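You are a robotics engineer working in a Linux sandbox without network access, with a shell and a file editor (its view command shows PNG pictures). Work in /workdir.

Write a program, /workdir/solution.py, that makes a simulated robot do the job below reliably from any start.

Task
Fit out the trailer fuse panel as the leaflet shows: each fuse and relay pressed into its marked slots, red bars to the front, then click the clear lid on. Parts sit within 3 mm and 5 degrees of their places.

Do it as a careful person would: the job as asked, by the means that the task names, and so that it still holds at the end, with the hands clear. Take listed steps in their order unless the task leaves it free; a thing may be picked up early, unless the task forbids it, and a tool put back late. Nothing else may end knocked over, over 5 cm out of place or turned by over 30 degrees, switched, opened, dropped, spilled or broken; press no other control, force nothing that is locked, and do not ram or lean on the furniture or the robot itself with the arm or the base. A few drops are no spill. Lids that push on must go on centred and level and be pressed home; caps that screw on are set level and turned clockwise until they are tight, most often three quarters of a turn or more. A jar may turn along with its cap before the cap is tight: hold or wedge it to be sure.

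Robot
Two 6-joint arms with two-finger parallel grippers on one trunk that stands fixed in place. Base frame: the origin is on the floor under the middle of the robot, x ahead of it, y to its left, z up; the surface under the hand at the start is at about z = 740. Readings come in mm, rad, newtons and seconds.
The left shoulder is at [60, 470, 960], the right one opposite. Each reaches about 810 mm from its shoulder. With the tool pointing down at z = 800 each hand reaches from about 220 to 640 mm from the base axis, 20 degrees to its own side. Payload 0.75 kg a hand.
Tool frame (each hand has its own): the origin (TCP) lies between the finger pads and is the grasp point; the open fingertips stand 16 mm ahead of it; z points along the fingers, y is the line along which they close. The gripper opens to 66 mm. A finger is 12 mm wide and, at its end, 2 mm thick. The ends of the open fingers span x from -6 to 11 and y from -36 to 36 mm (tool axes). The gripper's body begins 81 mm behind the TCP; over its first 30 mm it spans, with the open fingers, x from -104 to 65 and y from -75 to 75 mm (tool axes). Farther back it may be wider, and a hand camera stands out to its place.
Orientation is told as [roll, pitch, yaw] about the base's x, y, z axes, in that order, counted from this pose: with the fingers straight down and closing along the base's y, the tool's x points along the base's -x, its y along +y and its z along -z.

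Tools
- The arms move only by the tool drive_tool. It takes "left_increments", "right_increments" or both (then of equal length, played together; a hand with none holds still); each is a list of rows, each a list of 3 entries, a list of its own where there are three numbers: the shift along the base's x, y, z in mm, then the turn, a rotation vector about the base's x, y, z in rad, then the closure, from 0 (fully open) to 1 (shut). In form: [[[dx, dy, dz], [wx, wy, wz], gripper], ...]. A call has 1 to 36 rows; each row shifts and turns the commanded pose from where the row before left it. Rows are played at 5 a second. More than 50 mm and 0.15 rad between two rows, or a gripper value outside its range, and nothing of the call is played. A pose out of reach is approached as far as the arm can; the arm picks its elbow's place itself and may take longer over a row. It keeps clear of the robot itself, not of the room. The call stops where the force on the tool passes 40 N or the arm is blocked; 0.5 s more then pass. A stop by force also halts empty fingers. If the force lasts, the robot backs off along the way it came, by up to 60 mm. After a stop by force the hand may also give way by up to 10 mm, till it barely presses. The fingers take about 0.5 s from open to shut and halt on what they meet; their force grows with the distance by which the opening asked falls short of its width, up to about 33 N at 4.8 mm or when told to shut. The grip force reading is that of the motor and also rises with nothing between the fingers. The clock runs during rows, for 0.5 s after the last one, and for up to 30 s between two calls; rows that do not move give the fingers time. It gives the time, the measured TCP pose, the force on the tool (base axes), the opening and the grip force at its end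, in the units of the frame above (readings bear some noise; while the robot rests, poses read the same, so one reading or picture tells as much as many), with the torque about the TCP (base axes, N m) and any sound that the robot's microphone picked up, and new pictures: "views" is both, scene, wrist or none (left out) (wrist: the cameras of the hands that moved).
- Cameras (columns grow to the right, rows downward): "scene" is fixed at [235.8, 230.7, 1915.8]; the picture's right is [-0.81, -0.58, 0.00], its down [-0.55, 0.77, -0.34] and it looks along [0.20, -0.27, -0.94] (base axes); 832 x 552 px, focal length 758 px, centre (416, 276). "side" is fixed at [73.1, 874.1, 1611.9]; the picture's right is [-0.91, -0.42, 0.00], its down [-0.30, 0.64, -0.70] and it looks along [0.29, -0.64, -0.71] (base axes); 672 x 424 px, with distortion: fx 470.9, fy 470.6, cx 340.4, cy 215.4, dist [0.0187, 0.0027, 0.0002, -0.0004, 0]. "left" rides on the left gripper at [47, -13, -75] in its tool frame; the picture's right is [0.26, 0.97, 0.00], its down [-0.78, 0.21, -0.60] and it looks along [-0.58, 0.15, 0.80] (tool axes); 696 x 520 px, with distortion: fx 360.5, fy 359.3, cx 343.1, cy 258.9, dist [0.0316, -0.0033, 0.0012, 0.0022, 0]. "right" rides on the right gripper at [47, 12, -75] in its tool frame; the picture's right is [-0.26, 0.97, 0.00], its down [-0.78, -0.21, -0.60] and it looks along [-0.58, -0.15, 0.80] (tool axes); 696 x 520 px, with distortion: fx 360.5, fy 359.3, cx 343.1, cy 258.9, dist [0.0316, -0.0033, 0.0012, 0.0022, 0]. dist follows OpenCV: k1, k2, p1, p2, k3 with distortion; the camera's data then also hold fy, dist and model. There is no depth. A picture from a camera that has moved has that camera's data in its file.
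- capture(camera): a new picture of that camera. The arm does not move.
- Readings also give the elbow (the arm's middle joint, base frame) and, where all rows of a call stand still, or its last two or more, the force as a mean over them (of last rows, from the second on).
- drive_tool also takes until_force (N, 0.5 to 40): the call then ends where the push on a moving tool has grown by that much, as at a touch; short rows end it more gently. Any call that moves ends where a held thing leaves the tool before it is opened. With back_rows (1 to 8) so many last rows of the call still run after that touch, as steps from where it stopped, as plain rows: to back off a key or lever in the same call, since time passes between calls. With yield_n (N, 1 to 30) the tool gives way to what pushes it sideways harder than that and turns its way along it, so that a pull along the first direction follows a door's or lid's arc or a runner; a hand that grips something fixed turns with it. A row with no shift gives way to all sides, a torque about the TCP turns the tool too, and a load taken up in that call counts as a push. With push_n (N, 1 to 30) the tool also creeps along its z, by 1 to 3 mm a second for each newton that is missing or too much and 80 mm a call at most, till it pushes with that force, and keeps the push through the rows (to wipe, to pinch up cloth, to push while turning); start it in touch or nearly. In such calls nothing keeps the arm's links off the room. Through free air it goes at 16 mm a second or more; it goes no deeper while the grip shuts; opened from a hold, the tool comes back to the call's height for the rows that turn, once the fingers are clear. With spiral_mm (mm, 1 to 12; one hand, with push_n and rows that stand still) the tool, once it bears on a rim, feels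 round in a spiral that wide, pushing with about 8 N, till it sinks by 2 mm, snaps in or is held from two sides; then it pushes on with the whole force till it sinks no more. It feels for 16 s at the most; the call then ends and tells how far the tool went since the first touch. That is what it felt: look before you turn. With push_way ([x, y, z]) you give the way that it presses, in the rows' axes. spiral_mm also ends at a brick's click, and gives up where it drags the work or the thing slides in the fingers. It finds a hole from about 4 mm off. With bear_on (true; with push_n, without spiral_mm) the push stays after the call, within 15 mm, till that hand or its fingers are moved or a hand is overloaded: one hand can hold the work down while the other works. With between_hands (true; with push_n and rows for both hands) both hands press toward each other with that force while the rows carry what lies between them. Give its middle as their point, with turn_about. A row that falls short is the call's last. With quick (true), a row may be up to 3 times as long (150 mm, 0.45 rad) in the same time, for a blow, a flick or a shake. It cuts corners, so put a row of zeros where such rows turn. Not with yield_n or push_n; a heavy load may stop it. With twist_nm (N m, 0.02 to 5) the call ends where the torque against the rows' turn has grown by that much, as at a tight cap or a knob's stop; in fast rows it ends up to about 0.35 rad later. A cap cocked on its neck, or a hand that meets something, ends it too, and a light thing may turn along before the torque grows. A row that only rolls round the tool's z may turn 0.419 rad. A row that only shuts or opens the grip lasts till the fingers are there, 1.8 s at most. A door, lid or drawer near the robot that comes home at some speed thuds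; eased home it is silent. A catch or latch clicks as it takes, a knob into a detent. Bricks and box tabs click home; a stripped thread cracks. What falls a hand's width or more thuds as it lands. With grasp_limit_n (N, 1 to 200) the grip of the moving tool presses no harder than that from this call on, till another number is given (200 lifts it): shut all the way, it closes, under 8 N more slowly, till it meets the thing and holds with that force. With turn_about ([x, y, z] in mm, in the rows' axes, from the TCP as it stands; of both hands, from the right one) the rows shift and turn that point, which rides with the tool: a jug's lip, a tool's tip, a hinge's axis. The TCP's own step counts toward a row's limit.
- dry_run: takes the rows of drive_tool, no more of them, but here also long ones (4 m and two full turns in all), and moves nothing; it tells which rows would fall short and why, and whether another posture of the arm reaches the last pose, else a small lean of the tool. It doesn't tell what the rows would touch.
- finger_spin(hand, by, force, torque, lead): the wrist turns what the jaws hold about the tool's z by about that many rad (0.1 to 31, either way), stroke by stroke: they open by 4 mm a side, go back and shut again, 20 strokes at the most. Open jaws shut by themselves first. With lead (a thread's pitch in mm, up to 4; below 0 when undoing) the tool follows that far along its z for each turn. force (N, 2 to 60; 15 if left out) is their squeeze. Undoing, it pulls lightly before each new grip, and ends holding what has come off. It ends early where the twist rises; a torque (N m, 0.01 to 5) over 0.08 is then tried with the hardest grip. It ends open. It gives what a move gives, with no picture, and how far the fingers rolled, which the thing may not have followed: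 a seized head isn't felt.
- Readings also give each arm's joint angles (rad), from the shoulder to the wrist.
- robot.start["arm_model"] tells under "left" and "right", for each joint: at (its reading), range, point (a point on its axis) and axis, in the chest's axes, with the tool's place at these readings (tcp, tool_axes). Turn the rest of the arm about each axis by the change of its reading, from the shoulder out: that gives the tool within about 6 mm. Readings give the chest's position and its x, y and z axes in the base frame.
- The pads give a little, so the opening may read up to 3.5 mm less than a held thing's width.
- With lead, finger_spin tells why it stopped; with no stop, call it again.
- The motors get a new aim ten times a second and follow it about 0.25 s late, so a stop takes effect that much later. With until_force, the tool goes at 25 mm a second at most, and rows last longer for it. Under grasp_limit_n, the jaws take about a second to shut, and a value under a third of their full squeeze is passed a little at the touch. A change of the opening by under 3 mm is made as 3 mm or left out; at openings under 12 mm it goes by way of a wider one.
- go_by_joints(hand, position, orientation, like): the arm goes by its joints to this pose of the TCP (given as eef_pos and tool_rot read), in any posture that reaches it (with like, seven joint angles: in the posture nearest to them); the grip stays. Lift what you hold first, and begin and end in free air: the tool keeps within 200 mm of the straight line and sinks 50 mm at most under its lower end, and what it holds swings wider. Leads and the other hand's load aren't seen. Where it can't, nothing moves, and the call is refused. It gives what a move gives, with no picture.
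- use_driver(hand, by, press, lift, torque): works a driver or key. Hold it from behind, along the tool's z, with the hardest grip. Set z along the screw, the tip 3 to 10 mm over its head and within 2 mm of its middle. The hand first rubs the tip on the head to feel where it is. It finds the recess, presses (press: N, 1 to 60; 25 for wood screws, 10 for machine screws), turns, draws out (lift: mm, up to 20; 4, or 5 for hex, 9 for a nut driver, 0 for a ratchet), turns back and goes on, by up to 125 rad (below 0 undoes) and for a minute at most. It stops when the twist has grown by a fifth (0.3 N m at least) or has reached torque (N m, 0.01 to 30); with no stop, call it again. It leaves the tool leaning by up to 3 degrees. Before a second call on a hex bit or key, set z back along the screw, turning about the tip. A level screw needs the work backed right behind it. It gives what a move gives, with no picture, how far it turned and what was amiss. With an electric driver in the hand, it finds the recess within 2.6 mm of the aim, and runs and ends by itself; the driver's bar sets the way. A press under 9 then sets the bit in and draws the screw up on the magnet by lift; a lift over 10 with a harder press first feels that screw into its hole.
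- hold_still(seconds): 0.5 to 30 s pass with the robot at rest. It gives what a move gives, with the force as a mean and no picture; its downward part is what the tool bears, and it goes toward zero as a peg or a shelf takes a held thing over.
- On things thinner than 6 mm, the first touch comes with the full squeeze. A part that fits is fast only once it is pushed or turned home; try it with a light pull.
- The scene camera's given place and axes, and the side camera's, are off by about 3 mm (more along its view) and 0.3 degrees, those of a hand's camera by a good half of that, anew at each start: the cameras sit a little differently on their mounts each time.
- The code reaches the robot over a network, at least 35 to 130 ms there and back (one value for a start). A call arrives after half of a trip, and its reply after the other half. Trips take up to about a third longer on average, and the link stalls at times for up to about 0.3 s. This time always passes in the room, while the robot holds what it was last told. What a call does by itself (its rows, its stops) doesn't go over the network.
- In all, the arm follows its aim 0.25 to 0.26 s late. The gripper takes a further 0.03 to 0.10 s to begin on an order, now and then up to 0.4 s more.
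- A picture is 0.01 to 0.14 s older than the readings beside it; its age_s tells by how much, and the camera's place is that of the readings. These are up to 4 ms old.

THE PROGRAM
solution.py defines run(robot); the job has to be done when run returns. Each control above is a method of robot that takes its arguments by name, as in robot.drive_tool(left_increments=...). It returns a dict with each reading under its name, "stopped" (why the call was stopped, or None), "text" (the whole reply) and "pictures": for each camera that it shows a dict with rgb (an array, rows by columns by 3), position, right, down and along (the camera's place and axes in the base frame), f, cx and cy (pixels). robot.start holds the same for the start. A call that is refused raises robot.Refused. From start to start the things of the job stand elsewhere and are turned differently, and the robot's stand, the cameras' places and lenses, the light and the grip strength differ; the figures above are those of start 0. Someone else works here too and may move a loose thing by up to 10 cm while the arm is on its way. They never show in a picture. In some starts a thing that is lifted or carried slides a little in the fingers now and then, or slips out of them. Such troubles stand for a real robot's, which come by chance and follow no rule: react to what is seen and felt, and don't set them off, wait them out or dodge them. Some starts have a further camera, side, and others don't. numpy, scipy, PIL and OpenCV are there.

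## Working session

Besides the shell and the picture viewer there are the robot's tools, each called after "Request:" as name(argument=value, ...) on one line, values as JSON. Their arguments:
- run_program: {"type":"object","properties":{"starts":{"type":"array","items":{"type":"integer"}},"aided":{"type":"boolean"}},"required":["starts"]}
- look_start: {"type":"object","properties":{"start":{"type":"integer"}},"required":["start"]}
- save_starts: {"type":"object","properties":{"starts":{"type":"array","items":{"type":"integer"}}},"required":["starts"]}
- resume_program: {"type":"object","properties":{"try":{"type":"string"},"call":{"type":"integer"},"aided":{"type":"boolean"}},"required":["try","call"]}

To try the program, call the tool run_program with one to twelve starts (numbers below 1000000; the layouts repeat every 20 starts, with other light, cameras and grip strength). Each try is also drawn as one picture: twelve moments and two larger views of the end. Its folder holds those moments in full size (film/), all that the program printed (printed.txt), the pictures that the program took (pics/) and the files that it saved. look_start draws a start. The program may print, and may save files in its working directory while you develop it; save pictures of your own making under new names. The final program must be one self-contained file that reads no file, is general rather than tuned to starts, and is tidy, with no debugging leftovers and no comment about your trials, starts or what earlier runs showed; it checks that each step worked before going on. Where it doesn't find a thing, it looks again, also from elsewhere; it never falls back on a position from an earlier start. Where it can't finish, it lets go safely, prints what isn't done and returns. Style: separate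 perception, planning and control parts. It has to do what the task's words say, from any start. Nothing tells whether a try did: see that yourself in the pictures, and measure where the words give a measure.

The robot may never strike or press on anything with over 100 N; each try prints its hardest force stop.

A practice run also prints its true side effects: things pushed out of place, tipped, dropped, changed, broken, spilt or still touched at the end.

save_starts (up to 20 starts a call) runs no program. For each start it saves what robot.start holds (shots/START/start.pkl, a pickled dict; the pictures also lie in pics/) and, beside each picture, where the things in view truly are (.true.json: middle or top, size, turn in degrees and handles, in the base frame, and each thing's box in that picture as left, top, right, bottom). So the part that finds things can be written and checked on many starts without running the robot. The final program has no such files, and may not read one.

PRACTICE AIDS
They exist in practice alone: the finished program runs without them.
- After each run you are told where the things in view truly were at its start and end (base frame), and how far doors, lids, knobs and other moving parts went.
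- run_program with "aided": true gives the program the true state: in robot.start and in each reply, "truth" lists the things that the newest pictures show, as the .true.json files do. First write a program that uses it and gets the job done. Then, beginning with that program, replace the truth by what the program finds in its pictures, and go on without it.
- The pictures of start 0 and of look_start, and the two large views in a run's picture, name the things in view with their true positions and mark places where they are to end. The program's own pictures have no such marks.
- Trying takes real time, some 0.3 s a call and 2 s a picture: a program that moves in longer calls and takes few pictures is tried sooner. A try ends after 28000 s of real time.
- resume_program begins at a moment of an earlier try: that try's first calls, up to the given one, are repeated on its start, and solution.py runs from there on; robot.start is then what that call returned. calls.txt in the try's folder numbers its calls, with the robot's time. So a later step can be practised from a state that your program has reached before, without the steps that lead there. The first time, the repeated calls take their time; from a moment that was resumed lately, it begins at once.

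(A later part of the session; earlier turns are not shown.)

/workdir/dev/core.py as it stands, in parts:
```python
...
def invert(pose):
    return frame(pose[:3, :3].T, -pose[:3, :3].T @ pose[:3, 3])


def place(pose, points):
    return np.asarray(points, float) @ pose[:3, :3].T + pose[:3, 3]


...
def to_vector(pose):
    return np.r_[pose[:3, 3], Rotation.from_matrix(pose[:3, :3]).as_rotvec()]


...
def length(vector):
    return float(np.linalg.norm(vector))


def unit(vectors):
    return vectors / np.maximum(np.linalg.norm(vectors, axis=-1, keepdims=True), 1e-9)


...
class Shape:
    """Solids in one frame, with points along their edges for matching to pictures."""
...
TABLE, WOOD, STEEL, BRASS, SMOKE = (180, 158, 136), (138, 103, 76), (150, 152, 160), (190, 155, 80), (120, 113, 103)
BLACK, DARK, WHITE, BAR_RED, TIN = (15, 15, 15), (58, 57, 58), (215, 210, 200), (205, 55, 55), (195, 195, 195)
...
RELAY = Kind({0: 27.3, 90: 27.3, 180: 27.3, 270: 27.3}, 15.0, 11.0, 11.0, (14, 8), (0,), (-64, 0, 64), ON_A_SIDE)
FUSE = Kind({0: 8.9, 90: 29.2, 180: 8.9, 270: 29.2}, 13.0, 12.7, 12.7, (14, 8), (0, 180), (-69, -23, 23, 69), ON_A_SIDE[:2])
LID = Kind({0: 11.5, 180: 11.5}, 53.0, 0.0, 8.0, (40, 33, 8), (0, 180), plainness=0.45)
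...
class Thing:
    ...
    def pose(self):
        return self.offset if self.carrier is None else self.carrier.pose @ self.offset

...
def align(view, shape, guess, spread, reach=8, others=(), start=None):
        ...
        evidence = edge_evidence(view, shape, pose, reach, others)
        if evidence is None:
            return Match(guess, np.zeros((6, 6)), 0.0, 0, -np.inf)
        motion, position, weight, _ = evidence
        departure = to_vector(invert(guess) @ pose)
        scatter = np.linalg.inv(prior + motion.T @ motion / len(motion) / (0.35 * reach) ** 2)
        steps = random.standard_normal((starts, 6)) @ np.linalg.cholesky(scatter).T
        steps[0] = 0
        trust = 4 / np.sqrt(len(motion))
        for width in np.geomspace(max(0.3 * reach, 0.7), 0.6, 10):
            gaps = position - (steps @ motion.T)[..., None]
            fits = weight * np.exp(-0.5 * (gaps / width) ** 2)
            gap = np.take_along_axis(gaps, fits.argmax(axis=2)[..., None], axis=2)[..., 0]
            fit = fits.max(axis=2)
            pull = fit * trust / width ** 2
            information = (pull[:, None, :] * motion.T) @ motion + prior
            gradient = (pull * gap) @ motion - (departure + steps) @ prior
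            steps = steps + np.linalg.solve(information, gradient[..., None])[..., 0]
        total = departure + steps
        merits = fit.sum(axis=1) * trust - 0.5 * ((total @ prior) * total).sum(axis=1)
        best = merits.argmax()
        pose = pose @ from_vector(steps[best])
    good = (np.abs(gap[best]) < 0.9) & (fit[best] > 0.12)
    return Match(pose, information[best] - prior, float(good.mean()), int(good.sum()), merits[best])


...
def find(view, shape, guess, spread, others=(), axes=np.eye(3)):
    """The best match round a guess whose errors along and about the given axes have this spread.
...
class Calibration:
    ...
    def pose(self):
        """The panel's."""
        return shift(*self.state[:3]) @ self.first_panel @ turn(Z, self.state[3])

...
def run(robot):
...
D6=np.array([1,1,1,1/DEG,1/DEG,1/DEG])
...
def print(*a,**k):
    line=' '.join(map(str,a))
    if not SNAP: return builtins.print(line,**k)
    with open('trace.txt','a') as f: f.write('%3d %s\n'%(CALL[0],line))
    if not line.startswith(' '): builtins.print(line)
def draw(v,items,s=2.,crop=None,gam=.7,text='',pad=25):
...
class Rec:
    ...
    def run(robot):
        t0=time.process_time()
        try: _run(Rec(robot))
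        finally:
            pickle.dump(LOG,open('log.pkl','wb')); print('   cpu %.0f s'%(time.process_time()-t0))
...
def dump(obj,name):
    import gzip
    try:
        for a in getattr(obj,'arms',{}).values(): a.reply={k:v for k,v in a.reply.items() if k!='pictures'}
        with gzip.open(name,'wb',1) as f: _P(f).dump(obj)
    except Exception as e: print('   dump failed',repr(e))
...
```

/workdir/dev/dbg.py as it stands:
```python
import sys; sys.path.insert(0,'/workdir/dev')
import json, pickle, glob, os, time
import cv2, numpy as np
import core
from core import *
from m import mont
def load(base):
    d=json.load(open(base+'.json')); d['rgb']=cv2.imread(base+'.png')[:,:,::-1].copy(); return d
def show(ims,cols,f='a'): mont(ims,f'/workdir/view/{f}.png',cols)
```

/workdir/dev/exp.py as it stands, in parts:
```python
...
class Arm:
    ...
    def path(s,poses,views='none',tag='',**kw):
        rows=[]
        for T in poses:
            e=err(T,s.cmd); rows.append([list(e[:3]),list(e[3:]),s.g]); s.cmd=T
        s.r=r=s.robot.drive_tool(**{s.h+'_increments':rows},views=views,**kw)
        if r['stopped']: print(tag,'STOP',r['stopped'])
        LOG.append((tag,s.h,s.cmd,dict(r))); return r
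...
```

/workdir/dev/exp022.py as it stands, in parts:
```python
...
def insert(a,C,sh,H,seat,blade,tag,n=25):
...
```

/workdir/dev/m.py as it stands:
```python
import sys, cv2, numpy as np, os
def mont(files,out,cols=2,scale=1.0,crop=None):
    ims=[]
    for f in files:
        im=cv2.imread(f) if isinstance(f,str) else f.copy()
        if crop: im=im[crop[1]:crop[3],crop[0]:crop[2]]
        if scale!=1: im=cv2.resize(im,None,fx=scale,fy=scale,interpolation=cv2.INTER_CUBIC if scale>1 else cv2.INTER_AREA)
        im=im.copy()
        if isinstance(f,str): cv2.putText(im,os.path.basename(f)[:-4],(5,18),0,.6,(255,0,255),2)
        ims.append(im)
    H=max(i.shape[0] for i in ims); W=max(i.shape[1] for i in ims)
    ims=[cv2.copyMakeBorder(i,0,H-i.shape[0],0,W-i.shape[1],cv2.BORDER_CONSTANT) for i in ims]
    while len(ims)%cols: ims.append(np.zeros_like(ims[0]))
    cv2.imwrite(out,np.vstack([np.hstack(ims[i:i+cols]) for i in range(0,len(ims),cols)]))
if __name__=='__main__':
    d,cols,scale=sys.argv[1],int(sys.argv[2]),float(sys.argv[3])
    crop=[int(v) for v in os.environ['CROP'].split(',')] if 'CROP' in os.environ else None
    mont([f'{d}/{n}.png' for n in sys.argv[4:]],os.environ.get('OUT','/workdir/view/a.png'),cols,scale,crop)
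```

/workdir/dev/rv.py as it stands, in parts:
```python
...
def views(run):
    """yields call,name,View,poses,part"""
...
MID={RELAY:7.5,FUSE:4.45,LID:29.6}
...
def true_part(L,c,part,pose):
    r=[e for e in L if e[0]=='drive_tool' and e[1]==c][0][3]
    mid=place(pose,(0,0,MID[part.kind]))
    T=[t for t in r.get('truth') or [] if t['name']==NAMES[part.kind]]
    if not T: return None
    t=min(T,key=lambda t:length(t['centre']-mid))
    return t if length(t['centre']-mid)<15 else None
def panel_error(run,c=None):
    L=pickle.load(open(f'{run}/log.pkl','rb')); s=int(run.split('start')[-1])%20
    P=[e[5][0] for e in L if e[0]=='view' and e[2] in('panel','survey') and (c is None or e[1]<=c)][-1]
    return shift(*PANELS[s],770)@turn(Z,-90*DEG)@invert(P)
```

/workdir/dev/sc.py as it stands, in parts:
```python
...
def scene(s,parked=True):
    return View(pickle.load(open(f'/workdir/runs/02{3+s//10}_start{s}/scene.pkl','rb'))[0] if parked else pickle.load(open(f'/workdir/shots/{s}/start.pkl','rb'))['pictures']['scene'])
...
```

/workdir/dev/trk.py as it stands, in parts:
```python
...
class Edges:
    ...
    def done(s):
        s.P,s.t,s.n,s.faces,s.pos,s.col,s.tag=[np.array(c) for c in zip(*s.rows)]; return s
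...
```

View /workdir/view/a.png

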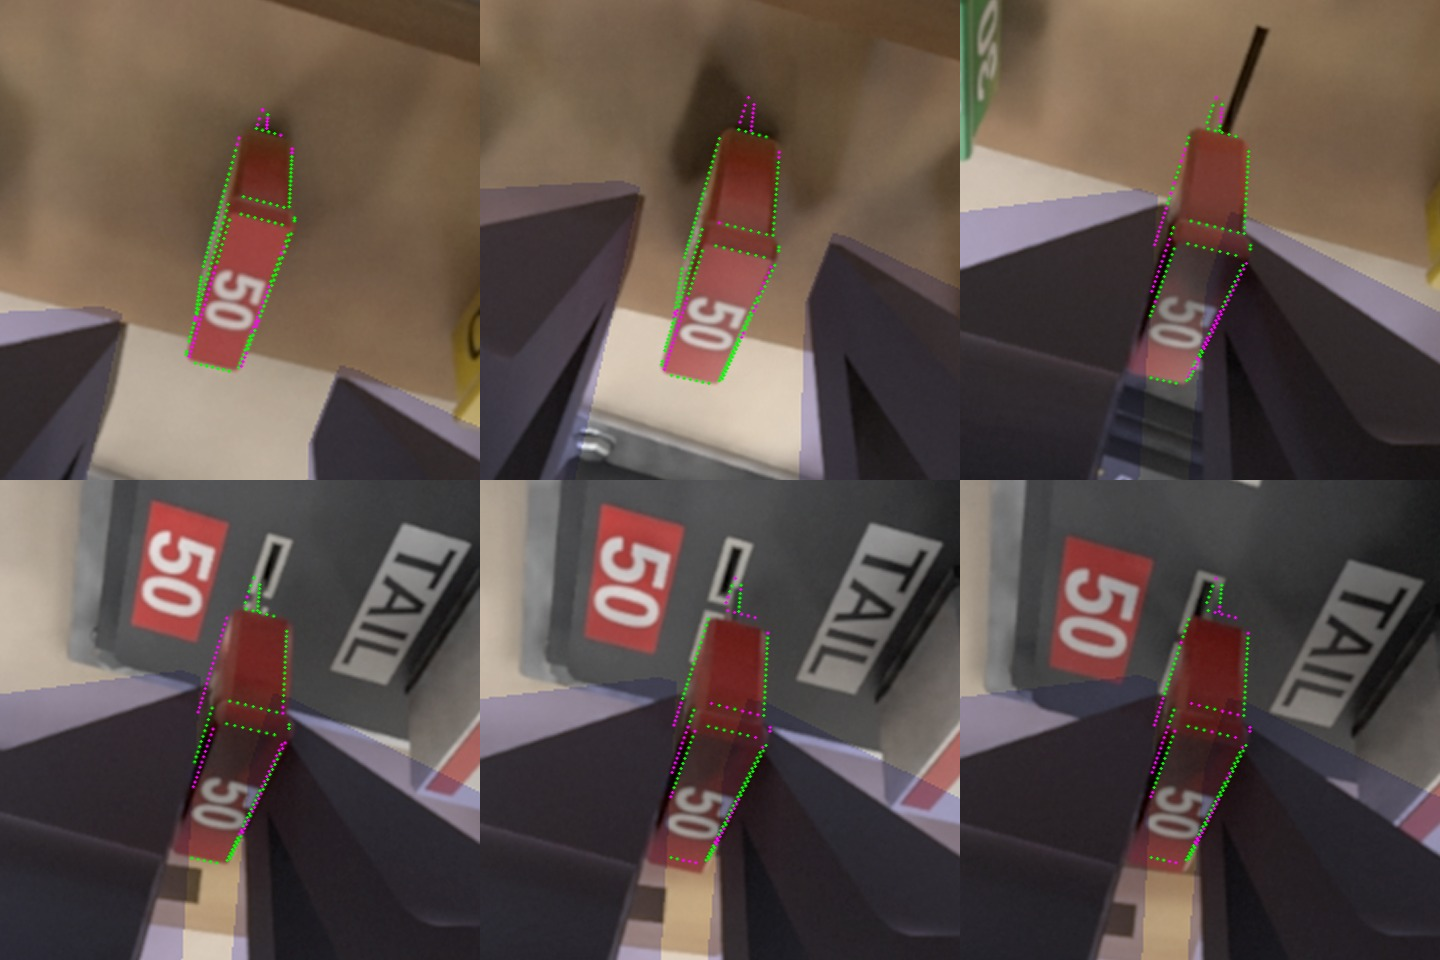

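```bash
cd /workdir; cat dev/t65.py; python3 dev/t65.py runs/033_start49 120 150
```

```text
from rv import *
run=sys.argv[1]; lo,hi=int(sys.argv[2]),int(sys.argv[3])
L=pickle.load(open(f'{run}/log.pkl','rb'))
for c,name,mk,poses,part in views(run):
    if lo<=c<=hi and name!='panel':
        E=panel_error(run,c); pose=E@poses[0]; t=true_part(L,c,part,pose); v=mk()
        mid=place(pose,(0,0,MID[part.kind]))
        print(c,name,'est',mid.round(1),'yaw %.1f tilt %.1f'%(yaw_of(pose)/DEG,tilt_of(pose)/DEG),'true',t and (t['centre'],t['yaw'],t.get('tilt')),'ray',unit(mid-(E@v.pose)[:3,3]).round(2).tolist())
123 locate est [391.2 232.1 764.2] yaw -77.6 tilt 0.8 true ([392.0, 232.0, 765.0], -78.0, 0) ray [0.21, -0.55, -0.81]
126 locate est [391.  232.2 764. ] yaw -77.7 tilt 0.8 true ([392.0, 232.0, 765.0], -78.0, 0) ray [0.24, -0.66, -0.71]
129 hold est [384.7 233.5 798.6] yaw -78.2 tilt 2.0 true ([386.0, 234.0, 799.0], -78.0, 2) ray [0.24, -0.66, -0.71]
132 hold est [426.7 -33.3 800.4] yaw -89.9 tilt 1.9 true ([427.0, -33.0, 801.0], -90.0, 2) ray [0.1, -0.69, -0.71]
134 hold est [429.5 -36.7 793.1] yaw -90.5 tilt 1.6 true ([429.0, -36.0, 796.0], -90.0, 1) ray [0.12, -0.68, -0.72]
136 hold est [430.5 -36.4 784.5] yaw -89.6 tilt 0.4 true ([430.0, -36.0, 787.0], -90.0, 1) ray [0.14, -0.69, -0.71]
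144 hold est [423.7 -30.9 806.5] yaw -90.9 tilt 2.6 true ([423.0, -31.0, 807.0], -91.0, 2) ray [0.1, -0.68, -0.73]
146 hold est [424.4 -34.1 850.9] yaw -91.5 tilt 1.9 true ([424.0, -33.0, 852.0], -91.0, 2) ray [0.1, -0.68, -0.72]
148 hold est [425.4 -36.3 904.2] yaw -92.4 tilt 1.3 true ([425.0, -35.0, 905.0], -92.0, 1) ray [0.09, -0.69, -0.72]
```

```bash
cd /workdir; grep -n -B12 -A14 "Trying" runs/033_start43/trace.txt | cut -c1-170; echo ======; grep -n -B8 -A34 "Trying" runs/033_start47/trace.txt | cut -c1-170 | head -80
```

```text
219-225    push 10 0 [-0.4  0.5 -3.2  0.4  0.  -0.1] [-0.3  1.4 14. ]
220-226    !! drive_tool None ['heard: snap']
221-226    push 14 0 [-0.5 -0.3  1.2  0.1 -0.1 -0.1] [-0.1  1.1 16.2]
222-227    eased [-0.2 -0.2  1.1  0.  -0.1  0.1] [-1.5  2.5  4.4]
223-230    panel (0.95, 159, array([-0.1,  0.2,  0.1,  0. , -0. , -0. ]))
224-230    locate 0.77 152 [-0.5 -0.  -0.2 -0.1 -0.1  0.1]
225-230    left at [-0.   0.5 -0.2 -0.1  0.1  0.1]
226-232    follow the relay block 0.74 0.74 [0. 0. 0. 0. 0. 1.]
227-232    follow the fuse block 0.79 0.79 [-6.1 -4.7  0.   0.   0.   0. ]
228-232   == the lid right [ -1.6   0.   61.4  15.7  -0.  179.3]
229-237    locate 0.46 176 [-4.6 16.9  0.2 -0.2  0.4 -0.6]
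230-239    locate 0.41 131 [ 0.2 -0.4  0.3  0.3  0.  -0. ]
231:239 Trying again, since the lid is not where it was.
232-242    follow the relay block 0.74 0.74 [0. 0. 0. 0. 0. 1.]
233-242    follow the fuse block 0.78 0.78 [0. 0. 0. 0. 0. 0.]
234-242    lid merit 2.386987654446381
235-242   == the lid right [ -0.1   0.   61.5  31.3  -0.  177.3]
236-247    locate 0.75 288 [-1.7  0.5 -0.  -0.1  0.1 -0.4]
237-249    locate 0.76 244 [-0.2  0.   0.   0.1  0.1  0. ]
238-249    reach [ 1.2 -0.6  0.7  0.  -0.1 -0.2] [0.3 1.1 1.4]
239-250    shut 11.2 [0.8 2.1 5.7]
240-252    hold 0.8 225 [-0.6  0.2  0.1  0.1  0.6 -0.1]
241-252    place True [ 0.  0. -8.  0.  0.  0.]
242-255    panel (0.71, 65, array([-0. , -0.1,  0.1, -0. ,  0. ,  0. ]))
243-255    hold 0.76 218 [-1.4  0.1 -5.7 -0.   1.1 -0.1]
244-255    hover [ 2.2 -2.5  5.3 -0.2 -1.5  0.1]
245-257    panel (0.91, 79, array([ 0. ,  0.2,  0. ,  0. ,  0. , -0. ]))
======
223-231    follow the relay block 0.65 0.65 [0. 0. 0. 0. 0. 0.]
224-231    follow the fuse block 0.8 0.8 [-5.8 -3.3  0.   0.   0.   2. ]
225-231   == the lid right [ -1.6   0.   61.4  15.7  -0.  179.3]
226-236    locate 0.8 301 [0.  2.6 0.8 0.  0.2 0.4]
227-238    locate 0.83 257 [ 0.3 -0.1  0.2 -0.1 -0.  -0. ]
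228-238    reach [-0.   0.4 -0.3 -0.   0.1 -0.2] [0.2 0.5 1.4]
229-239    shut 11.2 [-0.3  0.   4.5]
230-241    !! drive_tool stopped in row 1 (right hand): the held thing left the tool; the commanded pose is now the measured one ['stopped in row 1 (right hand): the held
231:241 Trying again, since the right arm was stopped: stopped in row 1 (right hand): the held thing left the tool; the commanded pose is now the measured one.
232-246    follow the relay block 0.64 0.64 [0. 0. 0. 0. 0. 0.]
233-246    follow the fuse block 0.8 0.8 [0. 0. 0. 0. 0. 0.]
234-253    recognise 0.85 [262.3 -26.7 739.7] 1
235-253   == the lid left [  0.1   0.   61.5   0.  -20.    0. ]
236-258    locate 0.79 311 [ 0.9 -0.5  0.8 -0.6 -0.8 -0.6]
237-260    locate 0.76 247 [ 0.1  0.   0.1  0.  -0.1 -0.1]
238-260    reach [ 0.3 -0.3  0.4 -0.1  0.   0.1] [ 0.3 -1.5  1.3]
239-261    shut 11.2 [ 1.  -1.4  2.9]
240-263    hold 0.81 223 [ 0.5  0.3 -0.   0.2 -0.2  0.2]
241-263    place True [ 0.  0. -8.  0.  0.  0.]
242-266    panel (0.87, 86, array([ 0. , -0.2, -0. , -0. ,  0. , -0. ]))
243-266    hold 0.8 230 [ 0.8  0.1 -6.7 -0.1 -0.5 -0.1]
244-266    hover [-3.8 -7.   6.2 -0.1 -1.9 -0.3]
245-268    panel (0.92, 77, array([ 0.,  0., -0.,  0., -0.,  0.]))
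246-268    hold 0.78 226 [ 0.8  0.2 -6.6  0.  -0.6 -0. ]
247-268    hover [ 2.4  0.9  0.9  0.  -0.1  0.3]
248-270    panel (0.92, 70, array([ 0., -0., -0., -0.,  0., -0.]))
249-270    hold 0.8 227 [ 0.7  0.1 -6.5 -0.1 -0.6 -0.1]
250-270    hover [-0.9  0.2 -1.7  0.1 -0.1  0.4]
251-271    peck [-0.  -0.4  2.   0.   0.2 -0. ] [ 1.5 -0.5  0. ]
252-272    panel (0.92, 60, array([-0.1, -0.1, -0.2,  0. ,  0. , -0. ]))
253-272    hold 0.76 176 [ 0.9  0.1 -6.6 -0.1 -0.6 -0.2]
254-273    push 1 0 [ 0.3  0.7 -1.6  0.3  0.2  0.1] [ 1.9 -1.4  1.8]
255-274    push 3 0 [ 0.2  1.1 -1.3  0.5  0.2  0.1] [0.  1.2 8.2]
256-275    push 6 0 [-0.3  1.5 -1.   0.6  0.4  0.1] [ 2.2 -1.5 12.9]
257-276    push 10 0 [-0.4  1.6 -0.7  0.7  0.5 -0. ] [ 2.4 -2.1 15.7]
258-277    !! drive_tool None ['heard: snap']
259-277    push 14 0 [-0.6  1.4  0.   0.7  0.3  0.1] [ 2.6 -2.  18.6]
260-278    eased [-0.   1.2 -0.1  0.5  0.1  0.2] [-1.6  3.5  1.6]
261-281    panel (1.0, 69, array([-0.1, -0.1, -0.1,  0. ,  0. , -0. ]))
262-281    locate 0.81 190 [ 0.2 -0.2  0.5 -0.4  0.  -0.1]
263-281    left at [-0.2 -0.2  0.5  0.   0.4 -0.1]
264-282 All relays, fuses and the lid are fitted.
265-282    cpu 73 s
```

```bash
cd /workdir; cat > dev/t70.py <<'E'
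from rv import *
from multiprocessing import Pool
def variants(part):
    s=part.shape; nb=[x for x in s.solids if tuple(x.colour) not in (TIN,BRASS)]
    sp=1.0 if part.kind is FUSE else 1.5
    return [s,Shape(nb,sp)]
CACHE={}
def one(run):
    out=[]; L=pickle.load(open(f'{run}/log.pkl','rb')); G={(e[1],e[2]):e[6] for e in L if e[0]=='view'}
    pan={e[1] for e in L if e[0]=='view' and e[2]=='panel'}; done=set()
    for c,name,mk,poses,part in views(run):
        if name!='hold' or c in done or c not in pan: continue
        done.add(c)
        if part.kind is LID: continue
        v=mk(); g=G[c,name]; E=panel_error(run,c); t=true_part(L,c,part,E@g)
        if t is None: continue
        finger=(v.pose@v.riders[0][1]); across=unit(np.cross(finger[:3,1],Z)); W=np.array([across,np.cross(Z,across),Z]); axes=W@g[:3,:3]
        r=[]
        if part.name not in CACHE: CACHE[part.name]=variants(part)
        for s in CACHE[part.name]:
            m=find(v,s,g,[2.5,1.5,6,.007,.02,.007],(),axes)
            r.append(np.r_[m.share,W@(place(E@m.pose,(0,0,MID[part.kind]))-t['centre']),(W@(m.pose-g)[:3,3])[1]])
        out.append((run[5:],c,part.name,np.array(r)))
    return out
with Pool(2) as p: R=sum(p.map(one,sorted(glob.glob('runs/031_*')+glob.glob('runs/033_*'))),[])
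pickle.dump(R,open('dev/t70.pkl','wb'))
np.set_printoptions(precision=2)
for kind in ('fuse','relay'):
    A=np.array([r[3] for r in R if kind in r[2]]); print(kind,len(A))
    for i in range(A.shape[1]): print(i,'share',np.percentile(A[:,i,0],[0,2,10,50]),'mean',A[:,i,1:4].mean(0),'rms',np.sqrt((A[:,i,1:4]**2).mean(0)),'max',np.abs(A[:,i,1:4]).max(0),'gross',(np.abs(A[:,i,1:4])>1.8).any(1).sum())
for r in R:
    if (np.abs(r[3][:,1:4])>1.8).any(): print(r[:3],r[3][:,:4].round(1).tolist())
E
time python3 dev/t70.py 2>&1 | tail -50
```

```text
fuse 312
0 share [0.57 0.6  0.65 0.74] mean [ 0.25  0.   -0.65] rms [0.7  0.31 0.81] max [2.07 0.7  2.85] gross 4
1 share [0.57 0.6  0.66 0.76] mean [ 0.24 -0.01 -0.63] rms [0.71 0.3  0.8 ] max [2.03 0.71 2.93] gross 5
relay 240
0 share [0.65 0.73 0.77 0.84] mean [ 0.08  0.04 -0.08] rms [0.32 0.27 0.37] max [0.87 0.65 1.  ] gross 0
1 share [0.67 0.74 0.78 0.85] mean [ 0.07  0.05 -0.08] rms [0.32 0.28 0.37] max [0.86 0.65 0.99] gross 0
('031_start12', 215, 'the 30 A fuse') [[0.7, -1.7, -0.5, 0.7], [0.7, -1.8, -0.5, 0.7]]
('031_start12', 220, 'the 30 A fuse') [[0.7, -2.1, 0.2, 0.2], [0.8, -2.0, 0.2, 0.2]]
('033_start40', 245, 'the 40 A fuse') [[0.7, -1.9, -0.1, -0.5], [0.7, -1.8, -0.1, -0.4]]
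('033_start49', 134, 'the 50 A fuse') [[0.6, 0.6, 0.5, -2.8], [0.6, 0.6, 0.6, -2.9]]
('033_start49', 136, 'the 50 A fuse') [[0.6, 0.4, 0.5, -2.5], [0.6, 0.4, 0.5, -2.6]]
real	2m57.919s
user	5m20.135s
sys	0m10.257s
```

```bash
cd /workdir; python3 - <<'E'
import sys; sys.path.insert(0,'dev')
from rv import *
for run in sorted(glob.glob('runs/033_*')+glob.glob('runs/031_*')):
    L=pickle.load(open(run+'/log.pkl','rb'))
    last=None; out=[]
    for e in L:
        if e[0] in('drive_tool','capture'):
            for t in e[3].get('truth') or []:
                if t['name']=='clear panel lid':
                    c=np.array(t['centre'])
                    if last is not None and length(c-last)>4 and abs(c[2]-last[2])<1.5 and c[2]<772: out.append((e[1],last.tolist(),c.tolist(),t['yaw']))
                    last=c
    print(run,out)
E
python3 - <<'E'
import sys; sys.path.insert(0,'/workdir/dev')
from dbg import *
fs=['v237_locate','v239_locate','v247_locate']
show([cv2.imread(f'/workdir/runs/033_start43/{f}.jpg') for f in fs],3)
E
```

```text
runs/031_start0 []
runs/031_start12 []
runs/031_start13 []
runs/031_start14 []
runs/031_start15 []
runs/031_start16 []
runs/031_start17 []
runs/031_start18 []
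runs/031_start19 []
runs/031_start2 []
runs/031_start5 []
runs/033_start40 []
runs/033_start41 []
runs/033_start42 []
runs/033_start43 [(235, [297.0, 2.0, 770.0], [323.0, 55.0, 770.0], -99.0)]
runs/033_start44 []
runs/033_start45 []
runs/033_start46 []
runs/033_start47 []
runs/033_start48 []
runs/033_start49 []
runs/033_start50 []
runs/033_start57 []
```

View /workdir/view/a.png

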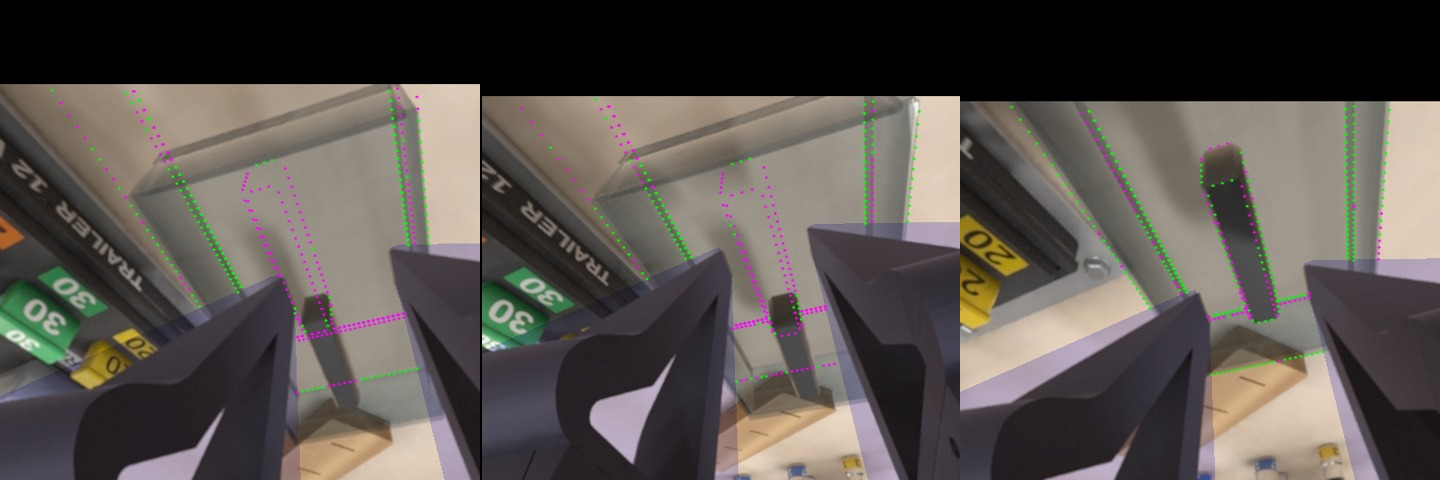

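```bash
cd /workdir; python3 - <<'E'
import sys; sys.path.insert(0,'dev')
from rv import *
import re
S={}
for run in sorted(glob.glob('runs/033_*')+glob.glob('runs/031_*')):
    cur=None;n=0
    for l in open(run+'/trace.txt'):
        m=re.match(r'\s*(\d+)\s+== the (.*?) (left|right)',l)
        if m: cur=m[2].split()[-1]; ph='pick'
        if ' shut ' in l: ph='after'
        w=l.split()
        if len(w)>2 and w[1] in('locate','hold'): S.setdefault((cur,w[1],ph),[]).append((float(w[2]),run[5:],w[0]))
for k,v in sorted(S.items()): v.sort(); print(k,len(v),v[:5],np.median([x[0] for x in v]))
run='runs/033_start49'; L=pickle.load(open(f'{run}/log.pkl','rb')); G={(e[1],e[2]):e[6] for e in L if e[0]=='view'}
import core
_al=core.align
def al(*a):
    m=_al(*a); print('   ',round(m.merit,2),round(m.share,2),m.count,to_vector(invert(a[2])@m.pose)*D6); return m
core.align=al
for c,name,mk,poses,part in views(run):
    if name=='hold' and c in(132,134,136):
        v=mk(); g=G[c,name]; finger=(v.pose@v.riders[0][1]); across=unit(np.cross(finger[:3,1],Z)); W=np.array([across,np.cross(Z,across),Z]); axes=W@g[:3,:3]
        print(c); find(v,part.shape,g,[2.5,1.5,6,.007,.02,.007],(),axes)
        if c==134:
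            cv2.imwrite('view/a.png',np.hstack([draw(v,[(part.shape,g)],700,'auto',pad=20),draw(v,[(part.shape,poses[0])],700,'auto',pad=20)]))
E
```

```text
('fuse', 'hold', 'after') 416 [(0.42, '031_start17', '186'), (0.45, '031_start17', '189'), (0.45, '031_start17', '193'), (0.48, '031_start17', '136'), (0.48, '031_start17', '191')] 0.75
('fuse', 'locate', 'after') 91 [(0.56, '031_start0', '198'), (0.62, '033_start40', '322'), (0.64, '031_start18', '203'), (0.64, '033_start40', '199'), (0.65, '031_start13', '223')] 0.75
('fuse', 'locate', 'pick') 208 [(0.58, '031_start13', '204'), (0.6, '033_start40', '177'), (0.64, '033_start42', '127'), (0.65, '031_start13', '172'), (0.65, '033_start50', '180')] 0.79
('lid', 'hold', 'after') 109 [(0.65, '033_start40', '341'), (0.66, '031_start18', '259'), (0.67, '031_start18', '257'), (0.67, '033_start45', '251'), (0.68, '033_start41', '248')] 0.79
('lid', 'locate', 'after') 20 [(0.76, '033_start45', '260'), (0.77, '031_start18', '272'), (0.77, '033_start42', '269'), (0.77, '033_start43', '271'), (0.78, '033_start41', '263')] 0.82
('lid', 'locate', 'pick') 48 [(0.41, '033_start43', '239'), (0.46, '033_start43', '237'), (0.64, '033_start40', '333'), (0.67, '031_start0', '336'), (0.67, '033_start40', '331')] 0.785
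('relay', 'hold', 'after') 314 [(0.67, '033_start40', '131'), (0.68, '033_start43', '35'), (0.71, '031_start0', '120'), (0.73, '033_start43', '32'), (0.73, '033_start43', '37')] 0.85
('relay', 'locate', 'after') 72 [(0.65, '031_start0', '108'), (0.66, '033_start40', '140'), (0.68, '033_start42', '117'), (0.72, '033_start43', '113'), (0.73, '031_start17', '113')] 0.83
('relay', 'locate', 'pick') 146 [(0.71, '031_start16', '87'), (0.72, '031_start18', '27'), (0.73, '031_start17', '59'), (0.73, '033_start47', '27'), (0.74, '031_start0', '89')] 0.86
132
    20.31 0.62 101 [ 0.8  0.7 -1.6 -0.4  0.  -0.3]
    20.79 0.6 91 [-1.4  0.2  1.4  0.5  0.6 -0.2]
    21.06 0.59 88 [ 1.4  0.1 -0.4 -0.3 -1.   0.2]
    21.13 0.59 88 [ 1.4  0.1 -0.4 -0.3 -1.   0.2]
    20.29 0.62 101 [ 0.8  0.7 -1.6 -0.4  0.  -0.3]
134
    21.59 0.59 93 [ 1.2  0.8 -2.1 -0.3  0.2 -0.3]
    21.34 0.58 91 [ 1.2  0.8 -2.1 -0.3  0.2 -0.3]
    21.5 0.59 92 [ 1.2  0.8 -2.1 -0.3  0.2 -0.3]
    21.54 0.58 92 [ 1.2  0.8 -2.1 -0.3  0.2 -0.2]
    21.7 0.59 93 [ 1.2  0.8 -2.1 -0.3  0.1 -0.2]
136
    21.83 0.59 93 [ 1.5  0.9 -2.3 -0.1  0.1 -0.2]
    21.87 0.6 94 [ 1.5  0.9 -2.3 -0.1  0.1 -0.2]
    21.92 0.6 94 [ 1.5  0.9 -2.3 -0.   0.1 -0.2]
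    21.95 0.6 94 [ 1.5  0.9 -2.3 -0.1  0.1 -0.2]
    21.95 0.6 94 [ 1.5  0.9 -2.3 -0.   0.1 -0.2]
```

View /workdir/view/a.png

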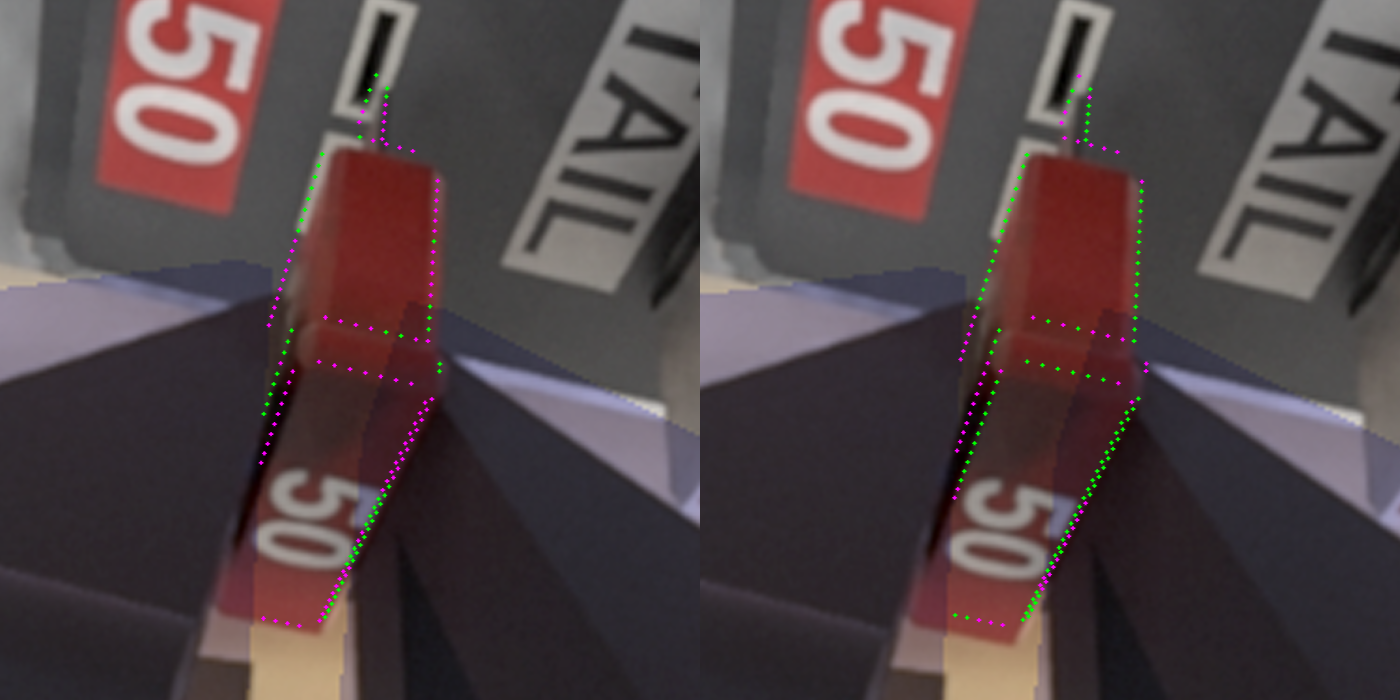

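```bash
cd /workdir; cat > dev/t71.py <<'E'
from rv import *
from multiprocessing import Pool
import core, inspect
src=inspect.getsource(core.align).replace("trust = 4 / np.sqrt(len(motion))","""heading = unit(motion[:, :3])
        rarity = (np.square(heading @ heading.T) ** 2).sum(axis=1) ** -POWER[0]
        trust = 4 / np.sqrt(len(motion)) * rarity / rarity.mean()""").replace("merits = fit.sum(axis=1) * trust","merits = fit @ trust")
core.POWER=[0]; exec(src,core.__dict__)
PW=[0,.5,1]
def one(run):
    out=[]; L=pickle.load(open(f'{run}/log.pkl','rb')); G={(e[1],e[2]):e[6] for e in L if e[0]=='view'}
    pan={e[1] for e in L if e[0]=='view' and e[2]=='panel'}; done=set()
    for c,name,mk,poses,part in views(run):
        if name!='hold' or c in done or c not in pan: continue
        done.add(c)
        if part.kind is RELAY and c%3: continue
        v=mk(); g=G[c,name]; E=panel_error(run,c); t=true_part(L,c,part,E@g)
        if t is None: continue
        finger=(v.pose@v.riders[0][1]); across=unit(np.cross(finger[:3,1],Z)); W=np.array([across,np.cross(Z,across),Z]); axes=W@g[:3,:3]
        r=[]
        for p in PW:
            core.POWER[0]=p
            m=find(v,part.shape,g,[2.5,1.5,6,.007,.02,.007],(),axes)
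            r.append(np.r_[m.share,W@(place(E@m.pose,(0,0,MID[part.kind]))-t['centre']),(W@(m.pose-g)[:3,3])[1]])
        out.append((run[5:],c,part.name,np.array(r)))
    return out
with Pool(2) as p: R=sum(p.map(one,sorted(glob.glob('runs/031_*')+glob.glob('runs/033_*')),1),[])
pickle.dump(R,open('dev/t71.pkl','wb'))
np.set_printoptions(precision=2)
for kind in ('fuse','relay','lid'):
    A=np.array([r[3] for r in R if kind in r[2]]); print(kind,len(A))
    for i in range(A.shape[1]): print(PW[i],'share',np.percentile(A[:,i,0],[0,2,10,50]),'mean',A[:,i,1:4].mean(0),'rms',np.sqrt((A[:,i,1:4]**2).mean(0)),'max',np.abs(A[:,i,1:4]).max(0),'gross',(np.abs(A[:,i,1:4])>1.8).any(1).sum())
for r in R:
    if (np.abs(r[3][:,1:4])>1.8).any() and 'lid' not in r[2]: print(r[:3],r[3][:,:4].round(1).tolist())
E
OMP_NUM_THREADS=1 OPENBLAS_NUM_THREADS=1 python3 dev/t71.py 2>&1 | tail -40
```

```text
fuse 312
0 share [0.57 0.6  0.65 0.74] mean [ 0.25  0.   -0.65] rms [0.7  0.31 0.81] max [2.07 0.7  2.85] gross 4
0.5 share [0.57 0.61 0.65 0.74] mean [ 0.32  0.   -0.63] rms [0.74 0.31 0.79] max [2.39 0.75 1.78] gross 3
1 share [0.56 0.6  0.64 0.73] mean [ 0.36  0.01 -0.63] rms [0.72 0.32 0.78] max [2.13 1.13 1.8 ] gross 3
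relay 78
0 share [0.72 0.75 0.78 0.84] mean [ 0.09  0.03 -0.15] rms [0.32 0.28 0.39] max [0.87 0.65 0.8 ] gross 0
0.5 share [0.72 0.75 0.78 0.84] mean [ 0.09  0.03 -0.15] rms [0.32 0.28 0.39] max [0.85 0.64 0.81] gross 0
1 share [0.72 0.74 0.78 0.84] mean [ 0.09  0.03 -0.15] rms [0.32 0.28 0.39] max [0.85 0.64 0.81] gross 0
lid 89
0 share [0.45 0.53 0.58 0.73] mean [ 0.69 -0.13 -0.39] rms [0.93 0.38 0.77] max [2.59 0.91 3.49] gross 5
0.5 share [0.39 0.52 0.58 0.74] mean [ 0.79 -0.14 -0.48] rms [1.01 0.38 0.84] max [3.34 1.17 4.55] gross 4
1 share [0.39 0.5  0.58 0.74] mean [ 0.72 -0.12 -0.44] rms [1.01 0.36 0.66] max [3.17 1.01 3.28] gross 5
('031_start12', 220, 'the 30 A fuse') [[0.7, -2.1, 0.2, 0.2], [0.7, -2.1, 0.2, 0.2], [0.7, -2.1, 0.2, 0.2]]
('031_start12', 223, 'the 30 A fuse') [[0.7, -1.0, 0.1, 1.7], [0.6, -2.4, -0.4, 1.1], [0.6, 1.1, 1.1, -1.3]]
('033_start40', 245, 'the 40 A fuse') [[0.7, -1.9, -0.1, -0.5], [0.7, -1.9, -0.1, -0.5], [0.7, -1.8, -0.1, -0.5]]
('033_start45', 187, 'the 30 A fuse') [[0.7, 0.2, 0.2, -1.7], [0.7, 0.4, 0.2, -1.8], [0.7, 0.4, 0.2, -1.8]]
('033_start49', 134, 'the 50 A fuse') [[0.6, 0.6, 0.5, -2.8], [0.6, 0.8, -0.2, -1.2], [0.6, 0.7, 0.4, -1.1]]
('033_start49', 136, 'the 50 A fuse') [[0.6, 0.4, 0.5, -2.5], [0.6, -0.0, 0.3, -0.1], [0.6, 0.0, 0.3, -0.2]]
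```

```bash
cd /workdir; grep -n "" runs/033_start46/trace.txt | sed -n '/40 A fuse/,$p' | grep -v follow | cut -d: -f2- | cut -c1-190 | head -70; tail -12 runs/033_start46/printed.txt | cut -c1-300
```

```text
166   == the 40 A fuse left [ -2.8   0.   21.1   0.  -40.    0. ]
171    locate 0.86 161 [-0.8  0.7 -0.1 -0.2 -0.   0. ]
172    reach [ 2.7 -1.7  1.7 -0.3 -0.3 -0.1] [-2.9  2.   1.4]
173    reach [ 2.5 -0.8  1.6 -0.4 -0.3 -0.1] [-4.   2.3  1.7]
174    reach [-0.  -1.2  2.5 -0.3 -0.4 -0.2] [-4.6  3.9  2.2]
175    reach [-1.   1.1 -1.4  0.2  0.3  0. ] [-1.2  0.6  2.2]
176    reach [-1.3  0.3 -1.6  0.3  0.5  0. ] [-0.5  0.3  1.7]
178    locate 0.77 146 [-0.  -0.2 -0.1  0.4  0.   0.1]
178    reach [-0.7  0.2  0.7 -0.  -0.3  0. ] [-1.2  0.7  1.6]
179    shut 7.0 [-1.5  0.9  1.9]
181    hold 0.91 138 [ 0.2 -0.1  0.   0.2  0.3 -0.5]
181    place True [ 19. -21.   0.   0.   0.   0.]
182    !! drive_tool stopped in row 7 (left hand): the held thing left the tool; the commanded pose is now the measured one ['stopped in row 7 (left hand): the held thing left the tool; the 
182 Trying again, since the left arm was stopped: stopped in row 7 (left hand): the held thing left the tool; the commanded pose is now the measured one.
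194    recognise 0.61 [474.  159.1 760.8] 3
201    recognise 0.47 [491.5 422.5 753.4] 86
201   == the 40 A fuse left [  4.2  -0.   20.4  76.1  -0.  163.1]
206    locate 0.86 175 [ 0.3  1.1  0.2  2.  -1.4 -3.6]
207    reach [ -7.6 -17.5 -23.7  -1.8   1.   -0.6] [-3.9  6.2 26. ]
208    !! drive_tool stopped in row 8 (left hand): the force on the tool passed its limit at 40 N (the readings are from after the stop); the commanded pose is now the measured one ['stopped
208 Trying again, since the left arm was stopped: stopped in row 8 (left hand): the force on the tool passed its limit at 40 N (the readings are from after the stop); the commanded pose is n
218    recognise 0.79 [480.4 414.9 744.9] 90
218   == the 40 A fuse left [  0.   11.1  26.2 -39.  -39.  -83.7]
223    locate 0.8 179 [-0.1 -0.4 -0.1 -0.   0.4  0.8]
224    reach [ -1.3  -0.1 -23.1  -0.4   0.5   0.2] [-11.9   3.   29. ]
225    !! drive_tool stopped in row 8 (left hand): the force on the tool passed its limit at 42 N (the readings are from after the stop); the commanded pose is now the measured one ['stopped
225 Trying again, since the left arm was stopped: stopped in row 8 (left hand): the force on the tool passed its limit at 42 N (the readings are from after the stop); the commanded pose is n
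235    recognise 0.81 [480.4 415.2 744.5] 91
235   == the 40 A fuse left [ -0.  -11.1  26.2  39.  -39.   83.7]
240    locate 0.83 185 [ 0.2  0.4  0.1  0.9  1.1 -0.6]
241    reach [ -0.7  -1.3 -22.5  -0.4   0.2   0.1] [-13.    2.9  29.1]
242    !! drive_tool stopped in row 8 (left hand): the force on the tool passed its limit at 44 N (the readings are from after the stop); the commanded pose is now the measured one ['stopped
242 Trying again, since the left arm was stopped: stopped in row 8 (left hand): the force on the tool passed its limit at 44 N (the readings are from after the stop); the commanded pose is n
252    recognise 0.84 [480.3 415.2 744.5] 90
252   == the 40 A fuse left [  0.   11.1  26.2 -39.  -39.  -83.7]
257    locate 0.82 181 [-0.1 -0.3  0.   0.1  1.1  0.1]
258    reach [ -0.3   0.8 -21.6  -0.3  -0.    0.3] [-12.9   3.8  30.2]
259    !! drive_tool stopped in row 8 (left hand): the force on the tool passed its limit at 43 N (the readings are from after the stop); the commanded pose is now the measured one ['stopped
259 Trying again, since the left arm was stopped: stopped in row 8 (left hand): the force on the tool passed its limit at 43 N (the readings are from after the stop); the commanded pose is n
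269    recognise 0.8 [480.4 415.  744.7] 90
269   == the 40 A fuse left [  0.   11.1  26.2 -39.  -39.  -83.7]
274    locate 0.82 183 [ 0.4 -0.7  0.4 -0.1  0.7  0.2]
275    !! drive_tool stopped in row 5 (left hand): the force on the tool passed its limit at 45 N (the readings are from after the stop); the commanded pose is now the measured one ['stopped
275 Trying again, since the left arm was stopped: stopped in row 5 (left hand): the force on the tool passed its limit at 45 N (the readings are from after the stop); the commanded pose is n
285    recognise 0.84 [480.2 414.8 744.4] 89
285   == the 40 A fuse left [  0.   11.1  26.2 -39.  -39.  -83.7]
290    locate 0.84 185 [ 0.3 -0.3  0.1  0.2  0.5  0.7]
291    reach [ -0.7  -0.7 -20.8  -0.3  -0.2   0.2] [-12.7   4.3  28.2]
292    !! drive_tool stopped in row 9 (left hand): the force on the tool passed its limit at 44 N (the readings are from after the stop); the commanded pose is now the measured one ['stopped
292 Trying again, since the left arm was stopped: stopped in row 9 (left hand): the force on the tool passed its limit at 44 N (the readings are from after the stop); the commanded pose is n
302    recognise 0.82 [480.3 415.3 744. ] 90
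302   == the 40 A fuse left [  0.   15.6  20.3 -58.1 -58.1 -75.7]
307    locate 0.92 160 [-0.3 -0.6  0.2  0.2 -0.7 -0.3]
308    reach [-0.7 -0.9 -4.  -0.2  0.   0.1] [-1.3  1.   8.6]
309    reach [ 0.   0.2 -4.2 -0.4  0.   0.4] [-4.9  1.8 14.2]
309 Trying again, since the fingers don't get round the 40 A fuse.
319    recognise 0.83 [480.2 415.  745.3] 90
319   == the 40 A fuse left [  0.   11.1  26.2 -39.  -39.  -83.7]
324    locate 0.79 176 [ 0.1 -0.7  0.4 -0.6 -1.5 -0.3]
325    reach [ -1.   -0.9 -22.4  -0.7  -0.    0.2] [-14.7   4.5  31. ]
326    !! drive_tool stopped in row 8 (left hand): the force on the tool passed its limit at 45 N (the readings are from after the stop); the commanded pose is now the measured one ['stopped
326 Trying again, since the left arm was stopped: stopped in row 8 (left hand): the force on the tool passed its limit at 45 N (the readings are from after the stop); the commanded pose is n
336    recognise 0.84 [480.5 414.8 745. ] 89
336   == the 40 A fuse left [  0.   11.1  26.2 -39.  -39.  -83.7]
341    locate 0.82 180 [-0.  -0.5 -0.4  0.3  1.1 -0. ]
342    reach [ -0.6   0.8 -21.2  -0.4  -0.    0.4] [-9.7  2.8 26.3]
343    !! drive_tool stopped in row 9 (left hand): the force on the tool passed its limit at 43 N (the readings are from after the stop); the commanded pose is now the measured one ['stopped
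343 Trying again, since the left arm was stopped: stopped in row 9 (left hand): the force on the tool passed its limit at 43 N (the readings are from after the stop); the commanded pose is n
353    recognise 0.81 [480.2 414.7 744.9] 89
353   == the 40 A fuse left [  0.   11.1  26.2 -39.  -39.  -83.7]
Trying again, since the left arm was stopped: stopped in row 8 (left hand): the force on the tool passed its limit at 40 N (the readings are from after the stop); the commanded pose is now the measured one.
Trying again, since the left arm was stopped: stopped in row 8 (left hand): the force on the tool passed its limit at 42 N (the readings are from after the stop); the commanded pose is now the measured one.
Trying again, since the left arm was stopped: stopped in row 8 (left hand): the force on the tool passed its limit at 44 N (the readings are from after the stop); the commanded pose is now the measured one.
Trying again, since the left arm was stopped: stopped in row 8 (left hand): the force on the tool passed its limit at 43 N (the readings are from after the stop); the commanded pose is now the measured one.
Trying again, since the left arm was stopped: stopped in row 5 (left hand): the force on the tool passed its limit at 45 N (the readings are from after the stop); the commanded pose is now the measured one.
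Trying again, since the left arm was stopped: stopped in row 9 (left hand): the force on the tool passed its limit at 44 N (the readings are from after the stop); the commanded pose is now the measured one.
Trying again, since the fingers don't get round the 40 A fuse.
Trying again, since the left arm was stopped: stopped in row 8 (left hand): the force on the tool passed its limit at 45 N (the readings are from after the stop); the commanded pose is now the measured one.
Trying again, since the left arm was stopped: stopped in row 9 (left hand): the force on the tool passed its limit at 43 N (the readings are from after the stop); the commanded pose is now the measured one.
Trying again, since the left arm was stopped: stopped in row 9 (left hand): the force on the tool passed its limit at 42 N (the readings are from after the stop); the commanded pose is now the measured one.
Stopped, since the left arm was stopped: stopped in row 9 (left hand): the force on the tool passed its limit at 42 N (the readings are from after the stop); the commanded pose is now the measured one.
Not fitted: the 40 A fuse, the 30 A fuse, the 20 A fuse, the lid.
```

```bash
cd /workdir; ls runs/033_start46/pics/*.png | xargs -n1 basename | tr '\n' ' ' | cut -c600-1500; python3 - <<'E'
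import sys; sys.path.insert(0,'/workdir/dev')
from rv import *
run='runs/033_start46'
ims=[]
for c,name,mk,poses,part in views(run):
    if c==218 : ims.append(cv2.resize(mk().rgb[:,:,::-1].astype(np.uint8),None,fx=1,fy=1))
sc=sorted(glob.glob(run+'/pics/*scene.png'))
show([cv2.imread(sc[0]),cv2.imread(sc[-1])]+[cv2.imread(f'{run}/{f}.jpg') for f in('v218_seek0','v223_locate')],2)
E
```

```text
t.png 157_left.png 168_left.png 170_scene.png 175_left.png 179_left.png 182_left.png 185_left.png 187_left.png 189_left.png 199_left.png 202_scene.png 207_left.png 215_left.png 218_left.png 224_scene.png 226_left.png 228_left.png 230_left.png 234_left.png 236_left.png 238_left.png 245_left.png 250_scene.png 252_left.png 254_left.png 256_left.png 263_left.png 268_scene.png 270_left.png 272_left.png 274_left.png 281_left.png 286_scene.png 288_left.png 290_left.png 292_left.png 299_left.png 304_scene.png 306_left.png 308_left.png 310_left.png 317_left.png 321_scene.png 323_left.png 325_left.png 327_left.png 334_left.png 339_scene.png 341_left.png 343_left.png 345_left.png 352_left.png 357_scene.png 359_left.png 361_left.png 363_left.png 370_left.png 375_scene.png 377_left.png 379_left.png 381_left.png 388_left.png 393_scene.png 395_left.png 397_left.png 399_left.png 406_left.png 411_scene.pnTraceback (most recent call last):
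  File "<stdin>", line 6, in <module>
  File "/workdir/dev/rv.py", line 16, in mk
    v=View(load(pic[c]),pose)
                ~~~^^^
KeyError: 218
```

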